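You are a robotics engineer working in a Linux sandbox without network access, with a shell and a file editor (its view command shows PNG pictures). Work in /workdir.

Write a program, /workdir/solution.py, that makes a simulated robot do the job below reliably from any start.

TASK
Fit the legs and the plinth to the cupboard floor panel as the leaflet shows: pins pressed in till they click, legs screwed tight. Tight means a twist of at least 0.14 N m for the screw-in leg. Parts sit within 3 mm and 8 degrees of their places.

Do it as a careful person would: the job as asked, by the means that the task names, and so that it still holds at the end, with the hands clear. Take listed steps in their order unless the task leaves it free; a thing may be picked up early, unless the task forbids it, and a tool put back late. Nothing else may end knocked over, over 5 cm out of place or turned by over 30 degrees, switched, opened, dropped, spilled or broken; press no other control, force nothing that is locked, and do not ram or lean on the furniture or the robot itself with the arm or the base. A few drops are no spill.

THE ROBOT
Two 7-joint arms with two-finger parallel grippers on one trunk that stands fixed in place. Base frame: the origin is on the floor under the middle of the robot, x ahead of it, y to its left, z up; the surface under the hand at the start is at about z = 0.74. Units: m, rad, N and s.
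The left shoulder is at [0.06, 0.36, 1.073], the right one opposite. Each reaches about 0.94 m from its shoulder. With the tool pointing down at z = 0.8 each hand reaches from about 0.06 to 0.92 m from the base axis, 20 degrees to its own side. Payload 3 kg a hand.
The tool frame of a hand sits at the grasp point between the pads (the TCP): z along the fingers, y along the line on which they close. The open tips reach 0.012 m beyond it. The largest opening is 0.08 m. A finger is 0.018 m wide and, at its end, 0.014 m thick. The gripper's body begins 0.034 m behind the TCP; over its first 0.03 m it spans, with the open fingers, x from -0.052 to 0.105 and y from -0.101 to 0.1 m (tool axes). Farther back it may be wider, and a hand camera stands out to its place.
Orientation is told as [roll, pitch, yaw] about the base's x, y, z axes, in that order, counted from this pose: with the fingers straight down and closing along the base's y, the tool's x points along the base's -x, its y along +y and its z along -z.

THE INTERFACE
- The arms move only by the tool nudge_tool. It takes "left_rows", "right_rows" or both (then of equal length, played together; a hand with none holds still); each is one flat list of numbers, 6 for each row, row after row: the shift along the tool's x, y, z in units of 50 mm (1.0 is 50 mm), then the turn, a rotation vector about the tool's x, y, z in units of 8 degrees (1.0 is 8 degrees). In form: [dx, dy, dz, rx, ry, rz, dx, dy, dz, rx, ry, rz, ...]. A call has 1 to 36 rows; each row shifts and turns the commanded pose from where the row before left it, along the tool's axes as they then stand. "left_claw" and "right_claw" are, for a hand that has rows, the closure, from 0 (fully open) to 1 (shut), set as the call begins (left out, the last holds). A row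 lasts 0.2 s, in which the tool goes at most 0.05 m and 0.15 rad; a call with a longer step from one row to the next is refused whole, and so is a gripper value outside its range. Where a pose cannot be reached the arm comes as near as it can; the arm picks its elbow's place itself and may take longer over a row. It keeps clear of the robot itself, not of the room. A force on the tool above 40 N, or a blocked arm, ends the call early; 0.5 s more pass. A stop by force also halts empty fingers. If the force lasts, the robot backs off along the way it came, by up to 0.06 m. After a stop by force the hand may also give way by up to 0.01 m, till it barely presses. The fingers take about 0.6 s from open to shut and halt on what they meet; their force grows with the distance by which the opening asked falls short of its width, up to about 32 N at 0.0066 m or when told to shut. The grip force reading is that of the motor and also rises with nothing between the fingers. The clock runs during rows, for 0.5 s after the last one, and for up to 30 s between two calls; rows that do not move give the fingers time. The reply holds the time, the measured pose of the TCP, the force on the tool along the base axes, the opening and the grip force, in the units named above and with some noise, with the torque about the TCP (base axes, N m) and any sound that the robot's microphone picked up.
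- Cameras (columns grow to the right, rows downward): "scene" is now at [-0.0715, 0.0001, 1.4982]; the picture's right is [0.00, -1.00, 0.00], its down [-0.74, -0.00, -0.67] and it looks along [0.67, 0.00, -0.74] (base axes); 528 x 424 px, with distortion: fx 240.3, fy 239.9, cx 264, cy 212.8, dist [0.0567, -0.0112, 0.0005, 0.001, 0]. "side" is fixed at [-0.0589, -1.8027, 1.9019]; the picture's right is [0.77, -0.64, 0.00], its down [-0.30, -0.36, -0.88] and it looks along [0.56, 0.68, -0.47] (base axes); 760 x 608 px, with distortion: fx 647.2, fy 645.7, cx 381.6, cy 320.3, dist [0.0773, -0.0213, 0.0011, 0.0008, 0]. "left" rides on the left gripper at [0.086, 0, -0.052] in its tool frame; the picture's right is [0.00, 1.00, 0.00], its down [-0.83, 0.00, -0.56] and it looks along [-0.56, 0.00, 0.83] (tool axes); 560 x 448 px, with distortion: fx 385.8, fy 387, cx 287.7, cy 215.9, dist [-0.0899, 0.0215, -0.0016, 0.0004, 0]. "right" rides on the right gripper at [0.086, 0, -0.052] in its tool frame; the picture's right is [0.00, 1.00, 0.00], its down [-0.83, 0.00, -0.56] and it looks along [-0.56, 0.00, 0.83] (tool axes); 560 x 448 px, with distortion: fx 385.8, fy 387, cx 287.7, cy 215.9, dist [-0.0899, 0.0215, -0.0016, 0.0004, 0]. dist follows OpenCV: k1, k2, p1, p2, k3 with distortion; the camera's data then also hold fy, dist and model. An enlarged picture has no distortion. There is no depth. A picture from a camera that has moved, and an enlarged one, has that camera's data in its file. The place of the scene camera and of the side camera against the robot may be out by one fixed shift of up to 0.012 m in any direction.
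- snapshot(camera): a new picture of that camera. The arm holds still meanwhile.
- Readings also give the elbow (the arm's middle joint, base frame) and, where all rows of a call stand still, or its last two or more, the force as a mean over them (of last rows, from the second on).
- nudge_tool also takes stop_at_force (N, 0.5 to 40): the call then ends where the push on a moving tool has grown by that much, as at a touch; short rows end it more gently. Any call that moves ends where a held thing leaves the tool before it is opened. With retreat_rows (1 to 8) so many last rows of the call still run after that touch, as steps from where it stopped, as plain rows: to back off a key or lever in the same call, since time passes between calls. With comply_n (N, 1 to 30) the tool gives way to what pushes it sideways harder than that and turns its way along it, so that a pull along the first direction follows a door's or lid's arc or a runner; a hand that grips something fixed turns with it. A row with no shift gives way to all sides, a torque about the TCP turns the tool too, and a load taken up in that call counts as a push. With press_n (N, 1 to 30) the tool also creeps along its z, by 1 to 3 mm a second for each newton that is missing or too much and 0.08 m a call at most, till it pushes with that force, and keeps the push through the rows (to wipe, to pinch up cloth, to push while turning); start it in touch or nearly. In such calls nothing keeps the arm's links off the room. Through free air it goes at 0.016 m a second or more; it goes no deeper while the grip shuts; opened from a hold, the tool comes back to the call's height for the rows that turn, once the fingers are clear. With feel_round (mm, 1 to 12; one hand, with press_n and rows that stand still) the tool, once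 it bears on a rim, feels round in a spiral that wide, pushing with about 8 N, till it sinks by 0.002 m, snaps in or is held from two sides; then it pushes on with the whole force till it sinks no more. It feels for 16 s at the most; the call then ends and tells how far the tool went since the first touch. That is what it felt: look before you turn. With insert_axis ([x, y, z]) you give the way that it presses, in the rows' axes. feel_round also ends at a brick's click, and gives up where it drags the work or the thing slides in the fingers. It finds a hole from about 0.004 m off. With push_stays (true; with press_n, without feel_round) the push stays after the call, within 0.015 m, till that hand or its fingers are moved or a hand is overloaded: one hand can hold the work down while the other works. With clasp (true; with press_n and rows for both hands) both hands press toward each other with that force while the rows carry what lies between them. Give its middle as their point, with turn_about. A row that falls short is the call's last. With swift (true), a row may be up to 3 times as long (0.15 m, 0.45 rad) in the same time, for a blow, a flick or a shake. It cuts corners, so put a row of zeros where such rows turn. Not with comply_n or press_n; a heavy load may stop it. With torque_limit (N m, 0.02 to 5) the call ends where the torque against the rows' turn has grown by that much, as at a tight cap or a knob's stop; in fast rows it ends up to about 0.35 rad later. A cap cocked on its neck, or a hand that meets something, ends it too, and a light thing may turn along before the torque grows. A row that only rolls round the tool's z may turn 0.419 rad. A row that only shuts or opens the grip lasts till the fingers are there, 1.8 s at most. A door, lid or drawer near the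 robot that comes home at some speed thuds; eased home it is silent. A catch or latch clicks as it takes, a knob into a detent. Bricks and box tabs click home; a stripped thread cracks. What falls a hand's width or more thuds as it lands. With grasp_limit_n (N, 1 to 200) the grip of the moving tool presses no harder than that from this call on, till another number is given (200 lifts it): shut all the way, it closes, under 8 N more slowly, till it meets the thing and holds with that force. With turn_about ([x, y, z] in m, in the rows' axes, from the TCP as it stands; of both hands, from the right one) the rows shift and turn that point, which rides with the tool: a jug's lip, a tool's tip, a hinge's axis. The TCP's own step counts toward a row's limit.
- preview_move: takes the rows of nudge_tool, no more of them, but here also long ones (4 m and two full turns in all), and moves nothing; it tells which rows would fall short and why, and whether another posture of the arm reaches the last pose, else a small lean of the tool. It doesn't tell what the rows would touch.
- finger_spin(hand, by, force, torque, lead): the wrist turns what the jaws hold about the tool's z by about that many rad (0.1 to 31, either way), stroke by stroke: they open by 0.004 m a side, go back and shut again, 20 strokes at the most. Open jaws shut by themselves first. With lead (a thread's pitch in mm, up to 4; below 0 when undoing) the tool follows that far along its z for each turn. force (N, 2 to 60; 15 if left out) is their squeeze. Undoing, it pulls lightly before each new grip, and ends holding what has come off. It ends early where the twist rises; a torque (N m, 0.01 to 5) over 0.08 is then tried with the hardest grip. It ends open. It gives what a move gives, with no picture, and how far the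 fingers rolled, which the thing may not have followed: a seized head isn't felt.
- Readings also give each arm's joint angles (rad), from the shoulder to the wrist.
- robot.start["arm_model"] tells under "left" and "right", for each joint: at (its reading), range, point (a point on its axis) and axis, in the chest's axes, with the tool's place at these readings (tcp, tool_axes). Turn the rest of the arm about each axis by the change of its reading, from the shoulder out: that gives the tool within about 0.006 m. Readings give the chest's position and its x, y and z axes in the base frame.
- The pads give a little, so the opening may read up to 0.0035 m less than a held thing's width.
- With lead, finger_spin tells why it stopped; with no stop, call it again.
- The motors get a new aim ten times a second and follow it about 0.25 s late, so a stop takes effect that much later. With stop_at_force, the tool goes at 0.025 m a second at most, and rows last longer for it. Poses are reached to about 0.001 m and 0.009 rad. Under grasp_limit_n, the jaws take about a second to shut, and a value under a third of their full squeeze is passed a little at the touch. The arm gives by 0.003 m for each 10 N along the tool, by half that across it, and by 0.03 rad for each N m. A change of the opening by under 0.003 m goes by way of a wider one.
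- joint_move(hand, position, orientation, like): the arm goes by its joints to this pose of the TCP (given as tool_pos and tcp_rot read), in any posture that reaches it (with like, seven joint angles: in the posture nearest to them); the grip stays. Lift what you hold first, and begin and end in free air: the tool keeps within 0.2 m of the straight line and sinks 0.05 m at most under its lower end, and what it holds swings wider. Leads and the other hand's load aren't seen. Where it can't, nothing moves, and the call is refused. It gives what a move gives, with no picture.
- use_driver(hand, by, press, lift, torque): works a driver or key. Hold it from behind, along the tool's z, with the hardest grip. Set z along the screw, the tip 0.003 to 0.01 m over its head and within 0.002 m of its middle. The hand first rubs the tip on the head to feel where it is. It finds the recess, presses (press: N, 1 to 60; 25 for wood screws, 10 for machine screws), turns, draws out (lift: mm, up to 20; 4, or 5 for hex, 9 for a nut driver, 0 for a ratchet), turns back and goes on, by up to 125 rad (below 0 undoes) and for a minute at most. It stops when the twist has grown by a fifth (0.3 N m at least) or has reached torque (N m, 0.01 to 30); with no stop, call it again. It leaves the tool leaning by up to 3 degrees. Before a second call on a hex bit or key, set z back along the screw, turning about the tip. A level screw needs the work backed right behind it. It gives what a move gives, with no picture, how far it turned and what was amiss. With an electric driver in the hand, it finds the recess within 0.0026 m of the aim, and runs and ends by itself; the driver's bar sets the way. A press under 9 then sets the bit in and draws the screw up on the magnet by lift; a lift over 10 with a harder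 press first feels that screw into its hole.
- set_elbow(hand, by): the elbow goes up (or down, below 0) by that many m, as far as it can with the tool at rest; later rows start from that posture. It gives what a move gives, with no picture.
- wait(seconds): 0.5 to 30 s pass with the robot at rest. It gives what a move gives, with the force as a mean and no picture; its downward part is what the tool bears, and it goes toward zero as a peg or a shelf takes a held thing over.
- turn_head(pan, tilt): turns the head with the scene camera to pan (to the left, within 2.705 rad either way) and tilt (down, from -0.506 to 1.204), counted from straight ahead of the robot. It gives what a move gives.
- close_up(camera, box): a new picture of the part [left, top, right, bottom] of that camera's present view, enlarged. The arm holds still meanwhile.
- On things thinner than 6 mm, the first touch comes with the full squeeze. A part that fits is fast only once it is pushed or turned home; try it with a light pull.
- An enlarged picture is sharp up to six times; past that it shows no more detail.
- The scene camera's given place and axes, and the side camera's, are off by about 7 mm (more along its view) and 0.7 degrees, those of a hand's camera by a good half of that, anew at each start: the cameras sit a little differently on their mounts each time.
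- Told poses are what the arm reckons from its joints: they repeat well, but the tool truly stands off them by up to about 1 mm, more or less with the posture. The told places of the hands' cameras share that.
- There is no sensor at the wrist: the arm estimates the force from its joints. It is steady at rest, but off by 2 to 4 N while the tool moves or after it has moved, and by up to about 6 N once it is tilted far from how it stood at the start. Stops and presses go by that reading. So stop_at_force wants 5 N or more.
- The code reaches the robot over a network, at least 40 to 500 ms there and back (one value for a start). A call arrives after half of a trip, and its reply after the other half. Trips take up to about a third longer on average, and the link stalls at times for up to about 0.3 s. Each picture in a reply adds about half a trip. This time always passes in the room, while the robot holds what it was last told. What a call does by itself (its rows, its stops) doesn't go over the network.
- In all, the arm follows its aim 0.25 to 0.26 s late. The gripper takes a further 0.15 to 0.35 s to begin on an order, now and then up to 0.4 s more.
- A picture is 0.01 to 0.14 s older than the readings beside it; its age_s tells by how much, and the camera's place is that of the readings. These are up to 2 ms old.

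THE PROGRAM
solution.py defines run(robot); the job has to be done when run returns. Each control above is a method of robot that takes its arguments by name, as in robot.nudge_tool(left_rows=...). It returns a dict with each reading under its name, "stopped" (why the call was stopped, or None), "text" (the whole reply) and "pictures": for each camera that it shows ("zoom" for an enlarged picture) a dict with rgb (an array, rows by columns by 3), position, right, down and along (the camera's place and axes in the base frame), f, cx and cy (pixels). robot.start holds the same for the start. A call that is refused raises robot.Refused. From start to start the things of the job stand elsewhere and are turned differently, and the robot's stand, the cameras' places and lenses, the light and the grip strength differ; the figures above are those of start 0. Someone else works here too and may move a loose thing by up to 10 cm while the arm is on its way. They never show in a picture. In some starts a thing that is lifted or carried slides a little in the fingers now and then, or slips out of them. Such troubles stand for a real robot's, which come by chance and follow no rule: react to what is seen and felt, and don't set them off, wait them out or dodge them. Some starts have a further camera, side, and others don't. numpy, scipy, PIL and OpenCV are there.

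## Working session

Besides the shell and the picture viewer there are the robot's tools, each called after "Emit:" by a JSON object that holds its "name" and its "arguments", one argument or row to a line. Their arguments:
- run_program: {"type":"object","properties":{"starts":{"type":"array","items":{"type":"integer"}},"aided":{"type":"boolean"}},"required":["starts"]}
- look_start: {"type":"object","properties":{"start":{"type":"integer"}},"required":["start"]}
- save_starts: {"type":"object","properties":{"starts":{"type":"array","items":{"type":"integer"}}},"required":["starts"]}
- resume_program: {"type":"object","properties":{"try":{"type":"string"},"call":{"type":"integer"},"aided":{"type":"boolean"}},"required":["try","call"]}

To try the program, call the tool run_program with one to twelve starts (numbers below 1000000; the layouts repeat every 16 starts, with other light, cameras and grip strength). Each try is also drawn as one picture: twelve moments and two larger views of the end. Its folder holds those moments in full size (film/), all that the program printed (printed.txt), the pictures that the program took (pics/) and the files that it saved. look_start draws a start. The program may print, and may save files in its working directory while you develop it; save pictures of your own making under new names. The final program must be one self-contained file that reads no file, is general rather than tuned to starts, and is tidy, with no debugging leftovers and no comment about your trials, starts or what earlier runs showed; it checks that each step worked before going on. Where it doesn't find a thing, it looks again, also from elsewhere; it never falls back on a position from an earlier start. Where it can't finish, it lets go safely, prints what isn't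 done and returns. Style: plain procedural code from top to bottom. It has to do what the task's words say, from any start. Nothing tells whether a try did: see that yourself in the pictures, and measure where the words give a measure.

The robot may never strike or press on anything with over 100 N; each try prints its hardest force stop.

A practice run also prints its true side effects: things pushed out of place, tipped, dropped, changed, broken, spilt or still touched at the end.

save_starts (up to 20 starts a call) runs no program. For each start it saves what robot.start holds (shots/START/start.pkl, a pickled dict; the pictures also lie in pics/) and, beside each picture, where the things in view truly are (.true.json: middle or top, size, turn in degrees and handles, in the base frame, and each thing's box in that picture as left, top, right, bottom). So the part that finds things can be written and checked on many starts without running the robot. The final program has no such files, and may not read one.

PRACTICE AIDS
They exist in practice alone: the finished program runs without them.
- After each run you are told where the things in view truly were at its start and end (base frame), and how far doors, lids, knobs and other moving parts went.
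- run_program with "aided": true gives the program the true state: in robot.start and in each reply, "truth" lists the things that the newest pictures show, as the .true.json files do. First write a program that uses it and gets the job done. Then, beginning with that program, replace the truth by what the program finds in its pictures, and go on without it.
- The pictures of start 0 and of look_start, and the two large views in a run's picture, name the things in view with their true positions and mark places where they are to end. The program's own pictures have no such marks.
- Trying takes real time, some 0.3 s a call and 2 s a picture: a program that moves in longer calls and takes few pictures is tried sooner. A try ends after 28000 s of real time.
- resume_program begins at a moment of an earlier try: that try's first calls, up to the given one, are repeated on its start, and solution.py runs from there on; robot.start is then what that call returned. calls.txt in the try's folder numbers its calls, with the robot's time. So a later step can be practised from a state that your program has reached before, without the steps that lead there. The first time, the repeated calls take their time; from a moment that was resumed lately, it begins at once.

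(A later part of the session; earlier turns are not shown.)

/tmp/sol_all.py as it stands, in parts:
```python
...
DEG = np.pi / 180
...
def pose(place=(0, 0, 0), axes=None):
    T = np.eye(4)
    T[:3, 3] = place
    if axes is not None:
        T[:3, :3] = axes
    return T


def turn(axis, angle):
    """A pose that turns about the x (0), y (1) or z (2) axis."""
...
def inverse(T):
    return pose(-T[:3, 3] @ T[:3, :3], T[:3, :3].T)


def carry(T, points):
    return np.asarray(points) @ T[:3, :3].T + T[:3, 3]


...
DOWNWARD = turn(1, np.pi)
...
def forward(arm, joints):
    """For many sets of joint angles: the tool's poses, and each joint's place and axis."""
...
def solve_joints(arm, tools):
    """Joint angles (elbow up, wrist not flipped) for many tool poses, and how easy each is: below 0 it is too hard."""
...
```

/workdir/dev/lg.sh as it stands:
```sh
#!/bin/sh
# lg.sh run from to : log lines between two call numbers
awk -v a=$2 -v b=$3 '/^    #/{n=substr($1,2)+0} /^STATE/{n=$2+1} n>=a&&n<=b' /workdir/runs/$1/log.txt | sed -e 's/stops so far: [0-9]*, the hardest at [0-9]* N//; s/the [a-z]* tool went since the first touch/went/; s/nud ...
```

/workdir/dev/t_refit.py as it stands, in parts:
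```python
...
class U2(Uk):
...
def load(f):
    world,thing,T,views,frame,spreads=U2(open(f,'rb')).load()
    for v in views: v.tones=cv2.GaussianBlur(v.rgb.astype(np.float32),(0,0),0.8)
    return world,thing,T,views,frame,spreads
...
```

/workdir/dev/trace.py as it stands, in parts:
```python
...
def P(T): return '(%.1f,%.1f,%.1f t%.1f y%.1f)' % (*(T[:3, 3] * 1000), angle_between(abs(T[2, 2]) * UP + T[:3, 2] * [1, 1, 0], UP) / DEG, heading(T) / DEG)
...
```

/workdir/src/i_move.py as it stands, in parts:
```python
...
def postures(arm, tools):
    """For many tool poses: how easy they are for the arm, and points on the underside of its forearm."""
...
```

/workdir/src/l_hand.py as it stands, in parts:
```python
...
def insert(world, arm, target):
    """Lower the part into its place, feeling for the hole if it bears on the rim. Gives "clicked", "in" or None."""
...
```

```bash
cd /workdir && dev/lg.sh 021_start29 135 168 220; echo ......; dev/lg.sh 021_start29 365 470 200 | grep -v "^  refit" | head -120
```

```text
#135 304s r rows=4 (60.6,-106.0,138.7 t1.4 y160.9) F [ 1.7 1.1 -0.5] o44.6 
 refit socket grade 0.85 (61.2,-105.6,0.7 t0.4 y179.4) moved [ 0.3 0.6 -0. -0.1 -0.4 -0.6]
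SEATED True socket [ 0.3 0.6 -0. -0.1 -0.4 -0.6]
STATE 136
ROUTE socket (-187.6,334.8,-4.7 t26.9 y-86.6) right c2.2 tool (-198.9,330.3,20.4 t13.5 y-139.0) mis14 w38 -> (-61.5,-105.0,0.7 t0.0 y0.0) real 513 cpu 89
#137 308s r rows=16 claw=0.44 (-210.2,329.1,133.0 t13.2 y-139.0) F [ 1.4 -1.5 -1.4] o44.6 
 refit socket grade 0.82 (-187.9,334.9,-6.0 t26.6 y-86.1) moved [-0.2 0. -1.3 -0.1 0.3 0.6]
#139 312s r rows=6 saf=12 (-209.0,330.0,62.9 t13.5 y-138.6) F [ 1.1 0. -1.2] o44.6 
 refit socket grade 0.75 (-187.9,335.1,-6.2 t26.2 y-86.3) moved [-0. 0.2 -0.1 -0.2 0.3 -0.2]
#141 314s r rows=2 (-209.0,330.0,63.0 t12.9 y-138.5) F [ 0.6 0. -1. ] o44.6 
#142 316s r rows=4 saf=9 (-200.7,330.3,27.1 t12.9 y-138.6) F [ 1.2 -0.3 -1.3] o44.6 
#143 317s r rows=2 saf=9 (-198.4,330.6,18.9 t12.9 y-138.6) F [ 1.7 -1.5 0.1] o44.6 
#144 318s r rows=1 claw=1.0 (-198.4,330.6,18.9 t12.9 y-138.6) F [ 1.5 -1.5 0.6] o37.0 
#145 320s r rows=4 saf=16 (-205.9,330.9,50.1 t12.9 y-138.6) F [-1. 0.6 -1.7] o37.0 
#146 321s r rows=4 (-206.1,330.8,80.3 t12.9 y-138.6) F [2.2 0.5 0.6] o37.0 
 refit socket grade 0.83 (-195.5,334.3,55.5 t26.3 y-86.5) moved [ 0.5 -0.1 -0.3 -0. -0.3 0.2]
 refit socket grade 0.82 (-195.6,334.3,55.5 t26.4 y-86.4) moved [ 0.5 -0.1 -0.4 -0. -0.3 0.2]
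 grip [-5.9 -0.1 26.5] axis [ 26.1 0.1 -96.5]
#148 326s r rows=19 (-61.8,-104.2,72.0 t15.1 y-49.6) F [ 1.9 -1.3 -2.1] o37.0 
 refit socket grade 0.85 (-61.2,-106.0,45.1 t0.0 y0.1) moved [ 0. -0.1 -0.1 -0.1 0. 0.1]
 refit socket grade 0.85 (-61.2,-106.0,45.1 t0.0 y0.1) moved [ 0. -0.1 -0.1 -0.1 0. 0.1]
 grip [-5.9 -0.1 26.5] axis [ 26.1 -0. -96.5]
 lineup mouth (-61.5,-105.0,0.7 t0.0 y0.0) seat (-61.5,-105.0,0.7 t0.0 y0.0)
#150 328s r rows=4 (-61.5,-104.2,44.9 t15.1 y-49.6) F [ 0.6 0.1 -3.2] o37.0 
#151 329s r rows=2 (-61.6,-104.1,44.9 t15.1 y-49.6) F [ 0.5 0.3 -3.3] o36.9 
#152 330s r rows=2 (-62.6,-103.9,45.0 t15.1 y-49.6) F [ 0.7 -0.6 -4. ] o36.9 
#153 332s r rows=8 saf=7 (-62.4,-104.0,27.8 t15.1 y-49.6) F [ 1.6 -0.8 0. ] o36.9 STOP row 8
#154 333s r rows=3 press_n=14 (-62.3,-103.9,27.7 t15.1 y-49.6) F [ 1. -1.3 13.8] o36.9 
 held at (-61.4,-104.7,0.6 t0.0 y0.1)
#155 334s r rows=1 (-63.3,-104.6,29.8 t15.2 y-49.7) F [ 4.6 -0.2 -2.9] o36.9 
#156 335s r rows=3 saf=20 (-63.7,-105.4,47.2 t15.1 y-49.6) F [ 1.7 -1.5 -1.5] o36.9 
INSERT None
#157 337s r rows=8 (-63.8,-104.6,65.0 t15.1 y-49.6) F [ 1.4 -0.1 -1.1] o36.9 
#158 340s r rows=8 (-62.6,-104.3,72.2 t15.1 y-49.6) F [ 2.6 -0.4 -2.2] o36.5 
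 refit socket grade 0.79 (-61.0,-107.3,45.1 t0.2 y-0.4) moved [ 1.3 0.1 0.3 -0.2 0.2 0.4]
 refit socket grade 0.85 (-60.9,-107.3,45.2 t0.5 y-4.7) moved [ 1.4 0.1 0.3 -1. 0.2 4.7]
 grip [-4.6 0. 26.8] axis [ 25.8 -0.2 -96.6]
 lineup mouth (-61.5,-105.0,0.7 t0.0 y0.0) seat (-61.5,-105.0,0.7 t0.0 y0.0)
#160 341s r rows=4 (-63.1,-103.5,44.8 t15.1 y-49.6) F [ 1. -0.2 -3. ] o36.5 
#161 344s r rows=8 saf=7 (-63.1,-103.4,27.9 t15.1 y-49.6) F [ 0. -1.8 4.3] o36.5 
#162 345s r rows=3 press_n=14 (-63.1,-103.4,27.9 t15.1 y-49.7) F [ 0.2 -4. 14.2] o36.5 
 held at (-61.4,-105.3,0.8 t0.2 y-0.4)
#163 345s r rows=1 (-63.8,-103.6,29.0 t15.1 y-49.6) F [ 0.9 -1.8 -0.5] o36.5 
INSERT in
#164 347s r rows=2 claw=0.44 (-63.8,-103.6,29.0 t15.1 y-49.1) F [ 0.6 -1.8 -0.8] o44.5 
#165 348s r rows=6 (-72.3,-95.6,72.2 t15.1 y-49.1) F [ 0.5 -1. -1.6] o44.5 
#167 350s r rows=4 (-72.5,-95.2,132.7 t15.1 y-49.1) F [ 1. -1.8 -2.1] o44.5 
 refit socket grade 0.81 (-62.2,-105.9,0.9 t0.4 y-4.0) moved [-0.7 -0.9 0.2 -0.3 -0.3 -4. ]
SEATED True socket [-0.7 -0.9 0.2 -0.3 -0.3 -4. ]
......
#365 696s l rows=6 (60.2,21.0,57.0 t30.6 y-109.2) F [-1.4 0.1 0.1] o54.1 
 refit clip grade 0.57 (50.2,-6.4,0.6 t0.1 y-149.9) moved [ 0.3 -0.5 -0.2 -0.1 -0. 0.1]
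STATE 366
ROUTE clip (50.2,-6.4,0.6 t0.1 y-149.9) right c3.2 tool (52.7,-6.8,16.9 t15.0 y-9.9) mis14 w47 -> (-61.5,-105.0,5.5 t0.0 y0.0) real 846 cpu 120
#367 702s l rows=20 (-242.1,488.8,290.7 t0.5 y-179.8) F [0. 1. 0.7] o54.1 
#368 708s r rows=28 claw=0.32 (63.3,-7.7,129.9 t15.0 y-9.6) F [-0.1 -1. 0.2] o54.5 
 refit clip grade 0.77 (49.8,-6.8,0.5 t0.0 y-149.3) moved [-0.4 -0.3 -0.1 -0. -0. 0.6]
#370 712s r rows=6 saf=12 (62.7,-8.5,59.8 t15.0 y-9.2) F [ 3.1 0.2 -0.6] o54.5 
 refit clip grade 0.72 (49.9,-6.9,0.7 t0.2 y-149.4) moved [ 0.1 -0.1 0.2 -0.2 0. -0. ]
#372 713s r rows=2 (64.0,-8.7,61.1 t15.0 y-9.2) F [ 2.5 0.3 -0.4] o54.5 
#373 714s r rows=2 (63.7,-8.8,59.8 t15.0 y-9.2) F [ 2.5 -0.3 -0.7] o54.5 
#374 715s r rows=2 (63.7,-9.1,60.3 t15.0 y-9.7) F [ 2.6 0. -1.1] o54.5 
#375 717s r rows=4 saf=9 (54.5,-8.4,25.4 t15.0 y-9.7) F [1.2 1.2 0.3] o54.5 
#376 718s r rows=2 saf=9 (52.2,-7.2,17.3 t15.1 y-9.7) F [-0.2 -0.3 -0.4] o54.5 
#377 720s r rows=1 claw=1.0 (52.2,-7.1,17.0 t15.1 y-9.3) F [ 0.5 -1.2 -0.4] o46.5 
#378 722s r rows=5 saf=16 (51.9,-6.8,49.5 t15.1 y-9.3) F [ 2.6 2.6 -2.1] o46.5 
#379 723s r rows=4 (51.9,-7.4,79.1 t15.1 y-9.3) F [ 2.6 2. -1. ] o46.5 
 refit clip grade 0.80 (50.0,-8.1,63.3 t0.4 y-148.7) moved [ 0.4 0. -0.2 0. -0.3 -0.6]
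 refit clip grade 0.81 (50.1,-8.1,63.3 t0.4 y-148.7) moved [ 0.5 0. -0.3 0. -0.4 -0.6]
 grip [ 2.3 -0. 16.1] axis [-25.5 0.3 -96.7]
#381 731s r rows=34 (-63.2,-104.0,79.0 t14.8 y139.6) F [ 1.7 -0.8 0.2] o46.5 
 refit clip grade 0.84 (-61.4,-105.4,63.1 t0.2 y-0.1) moved [ 0.1 0.1 -0. 0. 0.1 0.3]
 refit clip grade 0.83 (-61.5,-105.3,63.1 t0.3 y-0.3) moved [ 0.2 0.1 -0.1 0.1 0.2 0.4]
 grip [ 2.5 0.1 16. ] axis [-25.7 0.2 -96.6]
 refit socket grade 0.84 (-61.4,-105.1,0.9 t0.1 y-7.9) moved [ 0.6 1. 0.1 0. 0.2 -4.4]
SEATED False socket [ 0.1 -0.1 0.2 -0.1 0. -7.9]
SETBACK a socket has turned out of its place
#384 733s r wait seconds=0.5 (-63.3,-104.0,79.1 t14.8 y139.6) F [ 1.4 -1. -0.1] o46.5 
#385 734s r wait seconds=0.5 (-63.3,-104.0,79.1 t14.8 y139.6) F [ 1.4 -1. -0.1] o46.5 
#386 742s r rows=36 (-64.7,-30.0,108.3 t14.7 y19.3) F [ 1.1 -1.1 -1.2] o46.5 
#387 743s r rows=4 (-65.0,-29.9,33.1 t14.7 y19.8) F [ 1.1 1.9 -2. ] o46.5 
 refit clip grade 0.78 (-66.3,-31.6,17.0 t0.3 y-120.1) moved [-0.1 -0.1 0.1 0.1 0. -0. ]
 refit clip grade 0.78 (-66.3,-31.6,17.0 t0.4 y-120.2) moved [-0.2 -0.1 0.1 0.2 0. 0. ]
 grip [ 2.4 -0.1 16.1] axis [-25.7 0.4 -96.6]
#389 744s r rows=2 (-64.2,-29.5,25.7 t14.9 y19.7) F [ 2.2 0.9 -1.3] o46.5 
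#390 745s r rows=2 (-64.1,-29.5,25.3 t14.9 y19.7) F [ 1.8 0.9 -1.4] o46.5 
#391 747s r rows=4 saf=5 (-63.5,-29.1,16.7 t14.9 y19.7) F [ 2.2 -0.3 -2.8] o46.5 STOP row 4
#392 749s r rows=2 claw=0.32 (-63.5,-29.1,16.7 t14.9 y19.7) F [ 2.3 -0.3 -2.7] o54.5 
#393 750s r rows=6 (-53.2,-26.2,60.2 t14.9 y19.7) F [ 0.6 0.4 -3.1] o54.5 
 refit clip grade 0.69 (-65.3,-30.6,0.9 t0.2 y-120.4) moved [ 0.6 -0.5 0.1 -0.1 -0.2 -0.4]
STATE 394
ROUTE socket (-61.4,-105.1,0.9 t0.1 y-7.9) right c1.6 tool (-62.6,-103.8,33.6 t15.0 y-47.9) mis14 w38 -> (-61.5,-105.0,0.7 t0.0 y0.0) real 884 cpu 123
#395 755s r rows=18 claw=0.44 (-70.5,-95.6,146.9 t14.8 y-47.8) F [ 2.1 1.2 -1. ] o44.5 
 refit socket grade 0.78 (-61.7,-105.3,0.8 t0.4 y-4.5) moved [-0.3 0.4 -0. -0.3 -0.2 3.4]
#397 759s r rows=6 saf=12 (-71.9,-95.9,76.9 t15.5 y-44.9) F [ 0.7 0.4 -0.1] o44.5 
 refit socket grade 0.82 (-61.8,-105.6,0.7 t0.5 y0.2) moved [-0.1 0.5 -0. -0.1 -0.1 4.7]
#399 760s r rows=2 (-72.9,-96.3,76.9 t15.5 y-39.8) F [ 2. -0.8 -0.5] o44.5 
#400 762s r rows=4 saf=9 (-64.8,-103.2,41.3 t15.5 y-39.8) F [ 0.1 -2.1 0.1] o44.5 
#401 763s r rows=2 saf=9 (-63.4,-104.0,33.5 t15.5 y-39.8) F [ 1. -1.6 -0.6] o44.5 
#402 765s r rows=1 claw=1.0 (-63.5,-104.1,33.4 t15.5 y-39.8) F [ 1. -2.1 -0.6] o36.7 
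#403 766s r rows=5 saf=16 (-62.4,-105.1,36.1 t15.4 y-40.4) F [ 4.1 -1.9 -0.4] o36.5 STOP row 3
#404 767s r rows=1 saf=10 (-63.4,-104.5,34.6 t15.6 y-40.3) F [ 2.9 -3.1 2. ] o36.5 
#405 768s r rows=2 claw=0.44 (-63.3,-104.3,33.6 t15.6 y-39.8) F [ 2.5 -0.7 -0.3] o44.5 
#406 770s r rows=6 (-72.8,-96.7,76.8 t15.6 y-39.8) F [ 2.7 1.2 -2. ] o44.5 
FORGET socket (-61.7,-106.1,2.0 t0.7 y-0.4)
SETBACK a socket doesn't come free
#407 771s r wait seconds=0.5 (-72.8,-96.6,76.8 t15.6 y-39.8) F [ 3. 1.3 -1.7] o44.5 
#408 772s r wait seconds=0.5 (-72.8,-96.6,76.8 t15.6 y-39.8) F [ 3.2 1.1 -1.8] o44.5 
#409 774s r rows=5 (-81.7,-88.7,120.6 t15.6 y-39.8) F [ 1.3 -0.3 -0.9] o44.5 
#410 778s r rows=15 claw=0.0 (-14.8,-84.8,218.2 t12.2 y29.8) F [ 0.2 1.6 -2.2] o80.0 
#412 786s r rows=36 claw=0.0 (-89.9,-85.0,218.3 t12.2 y150.2) F [ 1.3 0.1 -1.1] o80.0 
#413 787s r rows=1 claw=0.0 (-89.9,-85.0,218.3 t12.2 y150.2) F [ 1.4 -0.3 -1.2] o80.0 
#415 792s r rows=22 claw=0.0 (-52.4,-149.7,218.0 t11.8 y-89.9) F [ 0. -0.5 -1.2] o80.0 
STOCK True so(-61.4,-105.6,0.3 t0.5 y1.4)0.89
STATE 416
ROUTE socket (-61.4,-105.6,0.3 t0.5 y1.4) right c2.5 tool (-60.7,-104.8,28.0 t30.0 y-128.6) mis29 w38 -> (-61.5,-105.0,0.7 t0.0 y0.0) real 911 cpu 127
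#417 799s r rows=12 claw=0.44 (-47.0,-87.6,136.4 t29.9 y-128.6) F [ 2.4 0. -1.2] o45.0 
 refit socket grade 0.87 (-61.7,-105.7,0.2 t0.2 y1.4) moved [-0.3 -0. -0.1 -0.2 -0. -0.1]
#419 803s r rows=6 saf=12 (-46.9,-87.1,67.3 t30.4 y-128.8) F [ 2.6 1.3 -1.4] o45.0 
 refit socket grade 0.87 (-61.9,-105.5,0.3 t0.3 y1.4) moved [-0.2 0.2 0.1 -0.1 0. 0. ]
#421 804s r rows=2 (-46.9,-87.2,67.4 t30.4 y-128.8) F [ 2.4 1.3 -1.6] o45.0 
#422 805s r rows=2 (-47.0,-87.2,67.4 t30.4 y-128.8) F [ 2.3 1.2 -1.7] o45.0 
#423 806s r rows=2 (-47.3,-86.2,66.6 t29.9 y-128.6) F [ 2.3 1. -2.5] o45.0 
#424 807s r rows=2 (-47.4,-86.2,66.5 t30.4 y-128.8) F [ 2. 0.5 -2.5] o45.0 
#425 809s r rows=4 saf=9 (-58.6,-101.3,35.2 t30.4 y-128.8) F [ 1.7 -0.2 -1.3] o45.0 
#426 810s r rows=2 saf=9 (-61.4,-104.6,27.9 t30.4 y-128.8) F [ 2. -0.2 0.1] o45.0 
#427 811s r rows=1 claw=1.0 (-61.4,-104.8,27.9 t30.0 y-128.8) F [ 1.9 -0.8 0.2] o37.0 
#428 812s r rows=4 saf=16 (-61.8,-104.6,30.1 t30.0 y-128.8) F [ 2.9 -2. -1.2] o37.0 STOP row 2
#429 813s r rows=1 saf=10 (-61.6,-104.6,28.4 t30.0 y-128.8) F [ 3.1 -2.2 -0.5] o37.0 
#430 814s r rows=2 claw=0.44 (-61.6,-104.6,28.4 t30.0 y-128.8) F [ 2.7 -2.2 -0.8] o45.0 
#431 816s r rows=6 (-47.6,-86.6,67.5 t30.0 y-128.8) F [ 3.7 -1.5 0.1] o45.0 
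FORGET socket (-62.1,-105.3,0.8 t0.2 y1.3)
SETBACK a socket doesn't come free
#432 817s r wait seconds=0.5 (-47.5,-86.6,67.5 t30.0 y-128.8) F [ 3.8 -1.2 0.1] o45.0 
#433 818s r wait seconds=0.5 (-47.5,-86.7,67.5 t30.0 y-128.8) F [ 3.9 -1.4 0. ] o45.0 
#434 820s r rows=5 (-33.4,-69.1,106.2 t30.0 y-128.8) F [ 2.3 -2.4 -2. ] o45.0 
#435 827s r rows=29 claw=0.0 (-14.4,-83.3,217.8 t11.8 y29.8) F [ 1.4 -0.5 -0.3] o80.0 
#437 835s r rows=36 claw=0.0 (-90.2,-82.2,217.8 t12.0 y150.3) F [ 0. -0.5 -1.7] o80.0 
#438 835s r rows=1 claw=0.0 (-90.2,-82.3,217.8 t12.0 y150.4) F [ 0.2 -0.6 -1.3] o80.0 
#440 840s r rows=22 claw=0.0 (-52.9,-148.3,218.3 t12.0 y-89.8) F [0.6 1. 0.8] o80.0 
STOCK True so(-61.7,-105.5,0.2 t0.4 y1.1)0.88
STATE 441
ROUTE socket (-61.7,-105.5,0.2 t0.4 y1.1) right c6.8 tool (-61.7,-105.5,33.2 t0.0 y121.1) mis0 w38 -> (-61.5,-105.0,0.7 t0.0 y0.0) real 941 cpu 131
#442 849s r rows=25 claw=0.44 (-61.3,-105.2,147.9 t0.2 y121.4) F [1.3 1.2 1.5] o45.0 
 refit socket grade 0.86 (-61.5,-105.5,0.6 t0.2 y1.5) moved [0.3 0.1 0.4 0.2 0.2 0.4]
#444 853s r rows=6 saf=12 (-61.1,-105.6,78.6 t0.2 y121.4) F [-0.5 -1.5 -1. ] o45.0 
 refit socket grade 0.86 (-61.4,-105.4,1.3 t0.3 y1.0) moved [ 0.1 -0.1 0.7 0. 0.1 -0.5]
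#446 855s r rows=2 (-61.1,-105.7,79.2 t0.2 y120.9) F [-0.6 -1. -1. ] o45.0 
#447 857s r rows=4 saf=9 (-61.9,-105.9,42.5 t0.2 y120.9) F [ 3.1 -1.5 0.4] o45.0 
#448 858s r rows=2 saf=9 (-61.9,-105.6,34.9 t0.2 y120.9) F [ 1.6 -0.3 0.7] o45.0 
#449 859s r rows=1 claw=1.0 (-61.9,-105.6,34.9 t0.2 y120.9) F [ 1.4 -0.7 0.9] o37.2 
#450 861s r rows=5 saf=16 (-61.3,-105.5,65.9 t0.4 y121.0) F [ 0.9 -1.8 -0.7] o37.2 heard: pop 
#451 862s r rows=4 (-61.4,-105.4,96.6 t0.3 y121.0) F [ 0.6 -0.8 -2.6] o37.2 
 refit socket grade 0.84 (-61.6,-104.9,62.7 t1.7 y0.7) moved [ 0.9 -0. 0.5 0.2 1.2 0.4]
 refit socket grade 0.82 (-61.7,-104.8,62.6 t2.0 y-5.2) moved [0.9 0. 0.6 0.3 1.5 6.2]
 grip [ 1.5 -0.1 34.1] axis [ -2.4 0.3 -100. ]
#453 864s r rows=6 (-60.6,-105.6,79.1 t1.2 y120.5) F [ 1.1 -0.9 -2.5] o37.2 
 refit socket grade 0.85 (-60.3,-105.5,45.6 t0.2 y0.2) moved [ 0.2 -0. -0.3 0.1 -0.1 0. ]
 refit socket grade 0.84 (-60.3,-105.5,45.6 t0.1 y-5.1) moved [ 0.2 -0.1 -0.3 0.3 -0.1 5.3]
 grip [ 1.6 -0.2 33.8] axis [ -2.3 0.5 -100. ]
 lineup mouth (-61.5,-105.0,0.7 t0.0 y0.0) seat (-61.5,-105.0,0.7 t0.0 y0.0)
#455 866s r rows=4 (-61.0,-105.7,51.5 t1.4 y120.5) F [ 2.4 -1.4 -1.9] o37.2 
#456 868s r rows=8 saf=7 (-61.3,-105.5,34.6 t1.5 y120.4) F [ 0.4 -0.5 -1.1] o37.2 STOP row 8
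#457 870s r rows=3 press_n=14 (-61.3,-105.5,34.3 t1.7 y120.4) F [ 1.1 -0.7 14.5] o37.2 
 held at (-61.4,-104.7,0.5 t0.5 y0.1)
#458 870s r rows=1 (-61.9,-105.5,34.4 t1.6 y120.4) F [ 4.9 3.2 -1.3] o37.2 
INSERT in
#459 872s r rows=2 claw=0.44 (-63.2,-106.4,34.8 t1.2 y120.4) F [ 1.7 1.9 -1.1] o45.2 
#460 874s r rows=6 (-64.4,-106.0,79.3 t1.2 y120.4) F [ 2.3 0.1 -0.9] o45.2 
#462 875s r rows=4 (-64.0,-105.3,140.0 t1.2 y120.5) F [2.9 0.7 0. ] o45.2 
```

```bash
cd /workdir && dev/lg.sh 021_start26 296 340 330 | head -70; echo ....; dev/lg.sh 021_start29 519 540 220
```

```text
#296 651s l rows=2 claw=0.7 (-55.2,252.4,87.9 t19.7 y29.7) F [ 0.7 -0.3 1.6] o23.9 
#297 653s l rows=6 (-68.6,245.1,128.9 t19.7 y29.7) F [ 0.9 -0.9 2. ] o23.9 
 refit plinth grade 0.78 (-59.5,259.4,-1.3 t0.1 y119.8) moved [ 0.2 -0.1 -0.1 0.1 0. -0.2]
STATE 298
ROUTE pin (255.0,-68.5,-1.5 t0.5 y43.7) right c11.9 tool (249.4,-68.5,12.1 t45.0 y-0.0) mis44 w13 PARK -> (80.0,-40.0,16.8 t0.0 y120.0) real 789 cpu 129
#299 661s l rows=26 (-290.8,440.3,289.8 t0.2 y179.9) F [1.2 0.4 2.4] o23.9 
#300 669s r rows=33 claw=0.74 (218.3,-68.6,114.2 t45.1 y0.0) F [-1.2 0.9 1.2] o20.8 
 refit pin grade 0.99 (255.1,-68.6,-1.6 t0.0 y-0.0) moved [ 0.1 -0.1 -0. 0. -0. 0. ]
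#302 672s r rows=6 saf=12 (217.7,-68.1,44.4 t45.1 y-0.1) F [0.4 1.6 2.3] o20.8 
 refit pin grade 0.99 (255.0,-68.9,-1.5 t0.1 y-0.0) moved [-0.1 -0.2 0. 0. -0.1 0. ]
#304 674s r rows=2 (217.8,-68.9,44.5 t45.1 y-0.1) F [0.3 1.7 0.6] o20.8 
#305 675s r rows=2 (217.7,-68.9,44.4 t45.1 y-0.1) F [0.2 1.6 0.6] o20.8 
#306 676s r rows=2 (217.7,-68.9,44.4 t45.1 y-0.1) F [0.6 1.5 0.8] o20.8 
#307 676s r rows=2 (217.5,-69.1,43.0 t45.1 y-0.1) F [-0.3 0.4 1.3] o20.8 
#308 678s r rows=4 saf=9 (244.2,-69.0,17.9 t45.4 y0.1) F [-0.9 0.9 -0.2] o20.8 
#309 680s r rows=2 saf=9 (246.6,-70.5,17.7 t45.4 y0.0) F [-4.4 1.5 -4. ] o20.8 the right forearm leant on something, up to 49 N | hardest press of base, trunk or arm so far: 49 N | stops so far: 1 | stopped in row 2 (right hand): the arm was blocked (forearm on something outside); the commanded pose is now the measured one 
#310 681s r rows=3 (216.7,-69.3,44.4 t45.2 y-0.2) F [ 0.5 -0.2 -0.3] o20.8 the right forearm leant on something, up to 6 N | hardest press of base, trunk or arm so far: 49 N | stops so far: 1 
SETBACK the right hand got no hold of a pin
FORGET pin (255.0,-68.9,-1.5 t0.1 y-0.0)
#311 682s r wait seconds=0.5 (216.7,-69.3,44.7 t45.2 y-0.2) F [1.7 0.9 0. ] o20.8 hardest press of base, trunk or arm so far: 49 N | stops so far: 1 
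#312 684s r wait seconds=0.5 (216.7,-69.3,44.6 t45.2 y-0.2) F [1.6 0.7 0.2] o20.8 hardest press of base, trunk or arm so far: 49 N | stops so far: 1 
#313 685s r rows=5 (185.1,-69.9,75.8 t45.2 y-0.2) F [1.3 0.7 0.3] o20.8 hardest press of base, trunk or arm so far: 49 N | stops so far: 1 
#314 693s r rows=34 claw=0.0 (165.8,-45.1,175.5 t6.0 y165.1) F [-0.3 1.1 2.3] o79.8 hardest press of base, trunk or arm so far: 49 N | stops so far: 1 
#316 694s r rows=4 claw=0.0 (166.9,-45.3,176.6 t6.2 y165.1) F [-1. -0.4 0.5] o79.8 hardest press of base, trunk or arm so far: 49 N | stops so far: 1 
#318 697s r rows=11 claw=0.0 (175.4,-114.9,176.5 t5.6 y-149.9) F [-0.5 1.5 -0.2] o79.8 hardest press of base, trunk or arm so far: 49 N | stops so far: 1 
STOCK True pi(255.1,-68.5,-1.5 t1.2 y-42.6)0.96
STATE 319
ROUTE pin (255.1,-68.5,-1.5 t1.2 y-42.6) right c14.9 tool (249.5,-68.5,12.1 t45.0 y-0.0) mis44 w13 PARK -> (80.0,-40.0,16.8 t0.0 y120.0) real 820 cpu 133
#320 710s r rows=35 claw=0.74 (217.6,-68.8,114.1 t45.0 y0.1) F [ 0.3 1.9 -0.1] o21.3 hardest press of base, trunk or arm so far: 49 N | stops so far: 1 
 refit pin grade 0.99 (255.1,-68.8,-1.5 t0.0 y-0.0) moved [-0. -0.2 0. -0. -0. -0. ]
#322 713s r rows=6 saf=12 (217.7,-68.8,44.2 t45.0 y0.1) F [-0.2 0.2 0.4] o21.3 hardest press of base, trunk or arm so far: 49 N | stops so far: 1 
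 refit pin grade 0.96 (254.7,-69.0,-1.6 t0.1 y0.0) moved [-0.4 -0.3 -0.1 0. -0.1 0. ]
#324 714s r rows=2 (217.7,-69.0,44.1 t45.0 y-0.3) F [0. 1.4 0.9] o21.3 hardest press of base, trunk or arm so far: 49 N | stops so far: 1 
#325 716s r rows=2 (217.7,-68.9,44.1 t45.0 y-0.3) F [-0.1 1.9 0.6] o21.3 hardest press of base, trunk or arm so far: 49 N | stops so far: 1 
#326 716s r rows=2 (216.3,-68.7,43.2 t45.4 y0.1) F [ 0.6 0.7 -0.1] o21.3 hardest press of base, trunk or arm so far: 49 N | stops so far: 1 
#327 717s r rows=2 (217.3,-69.2,44.4 t45.2 y0.1) F [ 0. 1.3 -0.1] o21.3 hardest press of base, trunk or arm so far: 49 N | stops so far: 1 
#328 720s r rows=4 saf=9 (243.0,-69.0,18.3 t45.2 y0.1) F [-0.2 0.9 1.6] o21.3 hardest press of base, trunk or arm so far: 49 N | stops so far: 1 
#329 722s r rows=2 saf=9 (242.4,-73.8,23.2 t45.4 y0.1) F [0.3 0.1 0.5] o21.3 the right forearm leant on something, up to 46 N | hardest press of base, trunk or arm so far: 49 N | stops so far: 2 | stopped in row 2 (right hand): the arm was blocked (forearm on something outside); the commanded pose is now the measured one 
#330 723s r rows=3 (217.2,-68.8,44.2 t45.1 y-0.1) F [ 0.2 1.2 -1.2] o21.3 hardest press of base, trunk or arm so far: 49 N | stops so far: 2 
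SETBACK the right hand got no hold of a pin
FORGET pin (254.7,-69.0,-1.6 t0.1 y0.0)
#331 724s r wait seconds=0.5 (217.1,-68.6,43.8 t45.1 y-0.1) F [ 0.5 1. -0.9] o21.3 hardest press of base, trunk or arm so far: 49 N | stops so far: 2 
#332 725s r wait seconds=0.5 (217.1,-68.6,43.9 t45.1 y-0.1) F [ 0.5 1. -0.8] o21.3 hardest press of base, trunk or arm so far: 49 N | stops so far: 2 
#333 726s r rows=5 (185.2,-69.0,75.9 t45.1 y-0.1) F [2.1 0.5 0.5] o21.3 hardest press of base, trunk or arm so far: 49 N | stops so far: 2 
#334 734s r rows=34 claw=0.0 (166.0,-46.0,176.1 t6.0 y164.9) F [ 1.6 0.9 -1.4] o79.8 hardest press of base, trunk or arm so far: 49 N | stops so far: 2 
#336 736s r rows=4 claw=0.0 (166.0,-46.0,176.1 t6.2 y164.9) F [ 2. 0.7 -0.9] o79.8 hardest press of base, trunk or arm so far: 49 N | stops so far: 2 
#338 739s r rows=11 claw=0.0 (175.2,-115.3,175.6 t5.9 y-149.9) F [ 0.1 1.7 -0.6] o79.8 hardest press of base, trunk or arm so far: 49 N | stops so far: 2 
STOCK True pi(255.1,-68.7,-1.4 t0.8 y-38.2)0.96
STATE 339
ROUTE pin (255.1,-68.7,-1.4 t0.8 y-38.2) right c17.9 tool (249.5,-68.7,12.3 t45.0 y0.0) mis44 w13 PARK -> (80.0,-40.0,16.8 t0.0 y120.0) real 845 cpu 138
#340 751s r rows=35 claw=0.74 (218.1,-68.3,113.6 t44.7 y-0.2) F [ 0.5 -0.4 -1.5] o21.3 hardest press of base, trunk or arm so far: 49 N | stops so far: 2 
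 refit pin grade 0.99 (255.1,-68.7,-1.4 t0.0 y-0.0) moved [-0.1 -0. -0. 0. -0. -0. ]
....
#519 1042s r rows=2 claw=0.13 (61.7,-105.5,96.3 t0.3 y162.6) F [ 0.1 -0.3 -1.6] o69.9 
#520 1043s r rows=6 (61.4,-105.9,141.6 t0.3 y162.6) F [2.1 0.8 0.7] o69.9 
STATE 520
ROUTE leg (100.0,-324.5,4.1 t0.4 y31.0) right c0.0 tool (100.0,-324.5,66.1 t0.0 y80.0) mis0 w54 -> (-61.5,-105.0,34.2 t0.0 y100.0) real 1085 cpu 138
#521 1048s r rows=15 claw=0.23 (100.3,-324.6,180.9 t0.1 y80.2) F [ 0.5 -0.3 -0.1] o61.9 
 refit leg grade 0.72 (100.6,-324.2,4.7 t0.1 y-0.2) moved [ 0.6 0.3 0.7 0.1 0.1 -0.2]
#523 1052s r rows=6 saf=12 (100.9,-324.3,112.3 t0.1 y79.7) F [-0.4 -1.3 0.7] o61.9 
 refit leg grade 0.74 (100.7,-323.1,5.5 t0.7 y0.8) moved [ 0.1 0.8 0.8 0.6 -0.1 1. ]
#525 1054s r rows=2 (100.9,-324.6,112.5 t1.0 y80.7) F [-1.2 -1.8 0.6] o61.9 
#526 1056s r rows=4 saf=9 (101.2,-324.0,75.7 t1.0 y80.7) F [ 0.4 -0.1 0.6] o61.9 
#527 1056s r rows=2 saf=9 (101.1,-323.8,67.7 t1.0 y80.7) F [ 0.5 -0.7 0.1] o61.9 
#528 1058s r rows=1 claw=1.0 (101.5,-323.5,67.6 t0.5 y80.7) F [0.9 0.2 0.2] o55.1 
#529 1061s r rows=5 saf=16 (101.6,-323.4,100.4 t0.5 y80.7) F [ 2.3 -0.1 -0.1] o0.0 stopped in row 5 (right hand): the held thing left the tool; the commanded pose is now the measured one 
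SETBACK a leg has slipped out of the right hand
#530 1062s r wait seconds=0.5 (101.6,-323.4,100.3 t0.5 y80.7) F [ 2.1 0. -0.2] o0.0 
#531 1063s r wait seconds=0.5 (101.6,-323.4,100.3 t0.5 y80.7) F [2.2 0.1 0. ] o0.0 
FORGET leg (101.6,-323.2,38.2 t0.7 y0.8)
#532 1064s r rows=5 (101.2,-324.0,145.2 t0.5 y80.7) F [ 3.5 -0.1 -0.3] o0.0 
#533 1073s r rows=36 claw=0.0 (147.1,-324.2,223.6 t11.3 y-15.3) F [ 1.5 -0.3 -0.1] o80.0 
#534 1074s r rows=5 claw=0.0 (149.3,-324.7,228.0 t11.8 y-0.1) F [ 1.7 0.2 -0.9] o80.0 
#536 1082s r rows=34 claw=0.0 (60.3,-299.7,228.1 t11.8 y150.0) F [ 3.3 0.1 -1.4] o80.0 
#538 1087s r rows=22 claw=0.0 (101.9,-370.5,228.4 t11.8 y-89.9) F [ 0.6 1.2 -0.9] o80.0 
STOCK True le(101.3,-325.7,4.4 t0.2 y-39.2)0.78
STATE 539
ROUTE leg (101.3,-325.7,4.4 t0.2 y-39.2) right c0.0 tool (101.3,-325.7,66.4 t0.0 y80.0) mis0 w54 -> (-61.5,-105.0,34.2 t0.0 y100.0) real 1112 cpu 143
#540 1098s r rows=30 claw=0.23 (101.6,-325.5,181.0 t0.1 y80.0) F [ 0. 0.9 -1.8] o61.9 
 refit leg grade 0.70 (101.5,-325.5,4.9 t0.1 y-0.0) moved [ 0.3 0.2 0.6 0. 0.1 -0. ]
```

```bash
cd /workdir && ls runs/021_start26/film | head -20; ls runs/021_start26/dbg | grep state; sed -n 305,312p runs/021_start26/calls.txt | cut -c1-200; cat dev/t_plan.py | head -60; cat dev/t_refit.py | head -30
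```

```text
00_0s.png
01_34s.png
02_67s.png
03_95s.png
04_130s.png
05_205s.png
06_270s.png
07_346s.png
08_443s.png
09_569s.png
10_755s.png
11_889s.png
state052.pkl
state064.pkl
state090.pkl
state108.pkl
state131.pkl
state154.pkl
state183.pkl
state205.pkl
state232.pkl
state253.pkl
state278.pkl
state298.pkl
state319.pkl
state339.pkl
state356.pkl
state374.pkl
state394.pkl
305 674.6 s nudge_tool
306 675.5 s nudge_tool
307 676.5 s nudge_tool
308 678.5 s nudge_tool
309 680.2 s nudge_tool
310 681.4 s nudge_tool
311 682.4 s wait
312 683.5 s wait
from common import *
g=load();globals().update(g)
K={k.name:k for k in (SOCKET,PIN,CLIP,LEG,PLINTH)}
if '-c' in sys.argv:
    _nr=g['next_route']
    def nr(world,things,goals,blocked=()):
        if blocked: b=blocked[-1];print('   blocked',b.thing.kind.name,(b.thing.pose[:3,3]*1000).round(),'->',(b.target[:3,3]*1000).round(),'c%.1f'%b.cost,b.arm.hand,[(t.kind.name,(t.pose[:3,3]*1000).round()) for t in b.blockers])
        return _nr(world,things,goals,blocked)
    g['next_route']=next_route=nr
t0=time.time();GR=grasp_tables()
if '-g' in sys.argv: print('tables %.1f'%(time.time()-t0),{k:(len(v.cost),int((v.cost<9).sum())) for k,v in GR.items()},len(BODY_CLOUD),len(FINGER_CLOUD))
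def tl(T): return '%d'%round(angle_between(T[:3,2],UP)/DEG)
for s in [int(a) for a in sys.argv[1:] if a[0]!='-']:
    d=pickle.load(open(glob.glob(f'/workdir/runs/01[12]_start{s}/survey.pkl')[0],'rb'))
    arms=[make_arm(Record(start=d['start']),h) for h in HANDS];c=pickle.load(open('cals2.pkl','rb'))[s]
    for a in arms: vars(a).update(c[a.hand])
    th,edge=pickle.load(open(f'w/things{s}.pkl','rb'))
    world=Record(arms=arms,ground=fixed_heights(edge),grasps=GR,failed=[],ghosts=[],things=[Record(kind=K[n],pose=T,fitted=False,moves=0,doubts=0) for n,T,gr in th])
    t0=time.time();out=[]
    for kind,goals in GOALS:
        goals=list(goals);n=0
        while goals and n<12:
            n+=1;r=next_route(world,[t for t in world.things if t.kind is kind and not t.fitted],goals)
            if not r: pickle.dump(world,open('/tmp/stuck.pkl','wb'));out.append('STUCK %s'%kind.name);break
            t=r.thing;G=GR[t.kind.name];p=t.pose[:3,3]*1000
            lean=angle_between(-(r.start@G.approach[r.grasp])[:3,2],UP)/DEG;mis=angle_between(-G.tool[r.grasp][:3,2],UP)/DEG
            if r.cost>2.5 or r.goal is None or '-v' in sys.argv:
                out.append('%s(%d,%d t%s)%s c%.1f lean%d mis%d w%d%s%s'%(t.kind.name,p[0],p[1],tl(t.pose),r.arm.hand[0].upper(),r.cost,lean,mis,G.width[r.grasp]*1000,' HAND' if r.meeting is not None else '',' PARK(%d,%d,%d t%s)'%(*(r.target[:3,3]*1000),tl(r.target)) if r.goal is None else ''))
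            t.pose=r.target;t.moves+=1
            if r.goal is not None: t.fitted=True;goals=[x for x in goals if x is not r.goal]
    print(s,'%.0fs'%(time.time()-t0),'; '.join(out),flush=True)
import sys,glob,os
os.chdir('/tmp')
src=''.join(open(f).read() for f in sorted(glob.glob('/workdir/src/*.py')))
exec(src); exec(open('/workdir/dev/trace.py').read().split('def wrap(')[0])
GT=None
class U2(Uk):
    def persistent_load(s,n): return None if n in('robot','grasps') else Uk.persistent_load(s,n)
def load(f):
    world,thing,T,views,frame,spreads=U2(open(f,'rb')).load()
    for v in views: v.tones=cv2.GaussianBlur(v.rgb.astype(np.float32),(0,0),0.8)
    return world,thing,T,views,frame,spreads
if __name__=='__main__':
  _l=likeness; _f=fit_pose; got={}
  def likeness(*a): got['l']=_l(*a); return got['l']
  def fit_pose(*a): r=_f(*a); got['e']=r[1]; return r
  for run in sys.argv[1:]:
    for f in sorted(glob.glob(f'/workdir/runs/{run}_refit.pkl')):
        world,thing,T,views,frame,spreads=load(f); got['l']=(0,0)
        if any(a.held is thing for a in world.arms): T=thing.pose; spreads=(0.7,0.7,0.7,0.3,1,1)
        R,g=refit(world,thing,T,views,frame,spreads)
        o='g %.2f e %.2f alike %.2f shown %.2f'%(g,got['e'],*got['l']);neg=[]
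        for d in ((0.03,0,0),(0,0.03,0),(-0.012,0,0)):
            got['l']=(0,0);g=refit(world,thing,shifted(T,d),views,frame,spreads)[1];neg.append('%.2f/%.2f'%(got['e'],got['l'][0]))
        print(f.split('start')[1][:2],f[-13:-10],thing.kind.name,'held' if any(a.held is thing for a in world.arms) else '',len(views),o,'neg',*neg)
```

View /workdir/runs/021_start26/film.png

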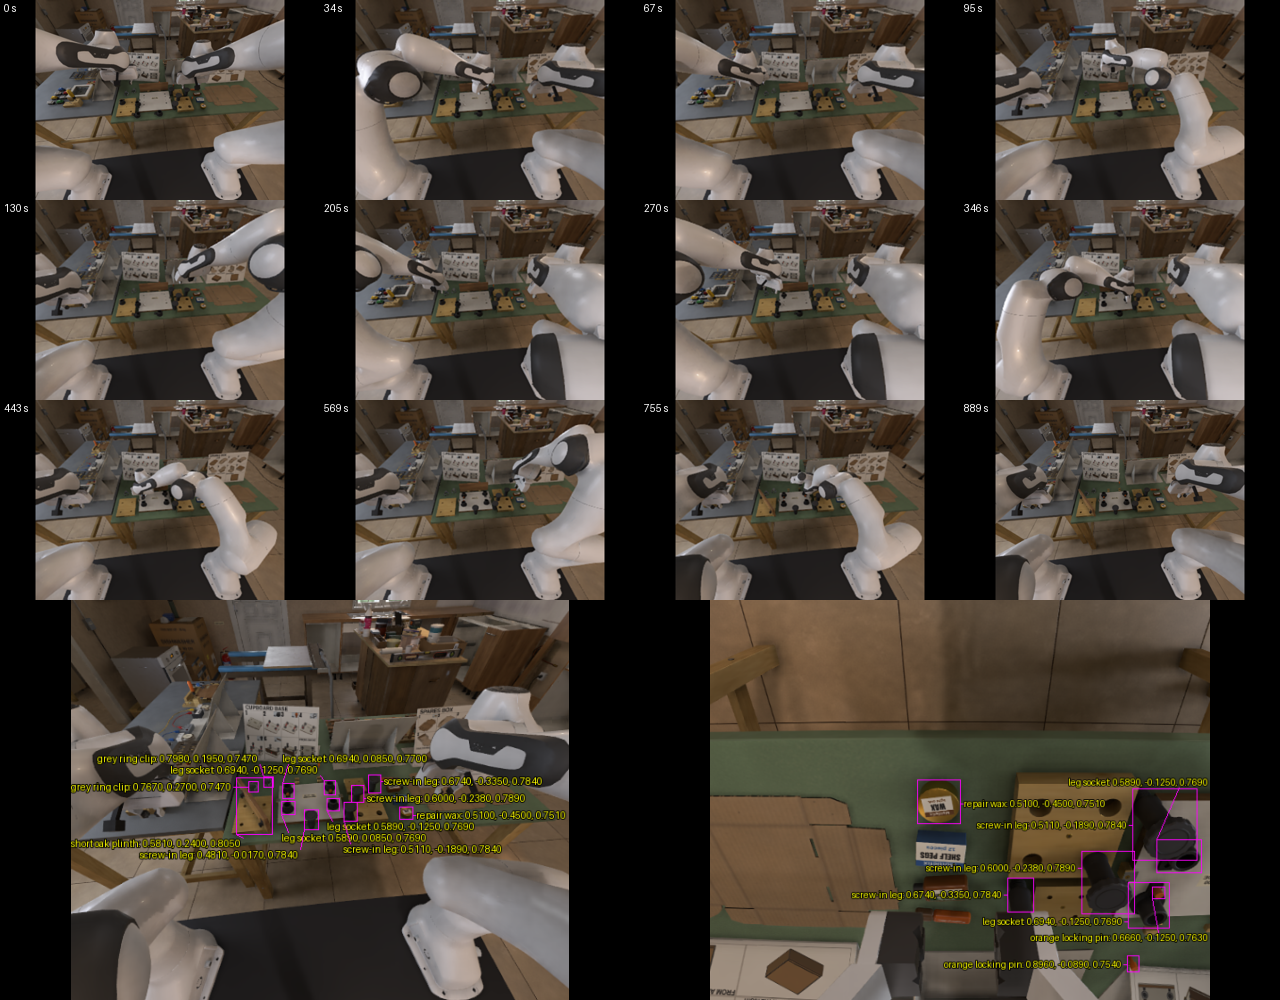

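View /workdir/runs/021_start26/film/10_755s.png

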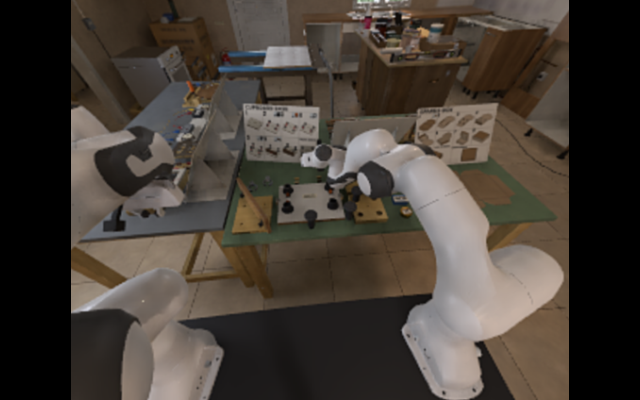

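```bash
cd /workdir/dev && export OMP_NUM_THREADS=1 OPENBLAS_NUM_THREADS=1 && cat > /tmp/a.py <<'E'
import sys; sys.path.insert(0,'/workdir/dev'); sys.argv=sys.argv[:1]
from t_refit import *
w=U2(open('/workdir/runs/021_start26/dbg/state298.pkl','rb')).load()
for t in w.things: print(t.kind.name,P(t.pose),t.fitted, 'top %.0f'%(carry(t.pose,t.kind.skin)[:,2].max()*1000))
arm=w.arms[1]
T=pose([.2466,-.0705,.0177])@turn(1,-45*DEG)@DOWNWARD
print(P(T),T[:3,2])
j,e=solve_joints(arm,(arm.bench@T)[None]);print(j,e)
_,pl,ax=forward(arm,j);print(carry(inverse(arm.bench),pl[0])*1000)
e,f=postures(arm,T[None]);print(f[0].reshape(8,-1,3)[:,0]*1000)
print(arm.bench[:3,3], arm.limits)
E
python /tmp/a.py; grep -n "joint\|set_el" ../runs/021_start26/log.txt | tail -3 | cut -c1-250
```

```text
plinth (-59.5,259.4,-1.3 t0.1 y119.8) False top 97
leg (31.8,-315.2,4.2 t0.7 y-5.8) False top 71
leg (-130.8,-168.9,3.7 t0.3 y13.6) False top 70
leg (-41.5,-217.9,8.8 t0.2 y127.0) False top 75
leg (-161.0,1.1,5.1 t0.3 y-90.0) False top 72
socket (61.1,105.1,0.7 t0.5 y-179.1) True top 34
socket (61.7,-105.5,1.0 t0.2 y-178.8) True top 34
clip (145.3,214.2,-17.0 t0.2 y-177.0) False top -4
clip (113.9,287.3,-17.1 t0.2 y-166.2) False top -4
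pin (24.5,105.0,4.7 t0.0 y20.0) True top 16
pin (24.5,-105.0,4.7 t0.0 y90.0) True top 16
pin (-24.5,105.0,4.7 t0.0 y150.0) True top 16
pin (255.0,-68.5,-1.5 t0.5 y43.7) False top 10
socket (-61.6,-105.1,1.1 t0.4 y0.6) True top 34
socket (-61.0,104.4,1.2 t0.4 y-3.1) True top 34
(246.6,-70.5,17.7 t45.0 y180.0) [ 0.7  0.  -0.7]
[[ 0.3  1.3 -0.   0.9 -0.9  0.2  1.1]] [0.2]
[[-580.8 -340.8  313.3]
 [-580.8 -340.8  313.3]
 [-286.4 -251.8  386. ]
 [-267.8 -247.7  305.7]
 [  72.6 -149.4  136.4]
 [  72.6 -149.4  136.4]
 [ 175.9  -70.5   88.4]]
[[  75.8 -151.7   87.6]
 [  47.3 -131.7   59.1]
 [  21.9 -114.    33.7]
 [  12.  -167.   114.6]
 [ -35.6 -133.7   67. ]
 [ -57.4 -187.   149.1]
 [ -95.4 -160.4  111.1]
 [-126.7 -207.   183.6]]
[ 0.6 -0.   0.8] [[-2.9  2.9]
 [-1.7  1.7]
 [-2.9  2.9]
 [ 0.1  3. ]
 [-2.9  2.9]
 [-0.6  3.1]
 [-3.6  2.1]]
169:    #157 366s r joint_ position=[0.58, -0.25, 1.12] orientation=[0, 0, 0] like=[0.09505935519065908, -0.08155649211182311, 0.11024349294697211, 2.0368124417195745, 0.00974122306840924, 1.1857936634969037, 0.20110449114309095] (-60.7,-229.9,362.0 
```

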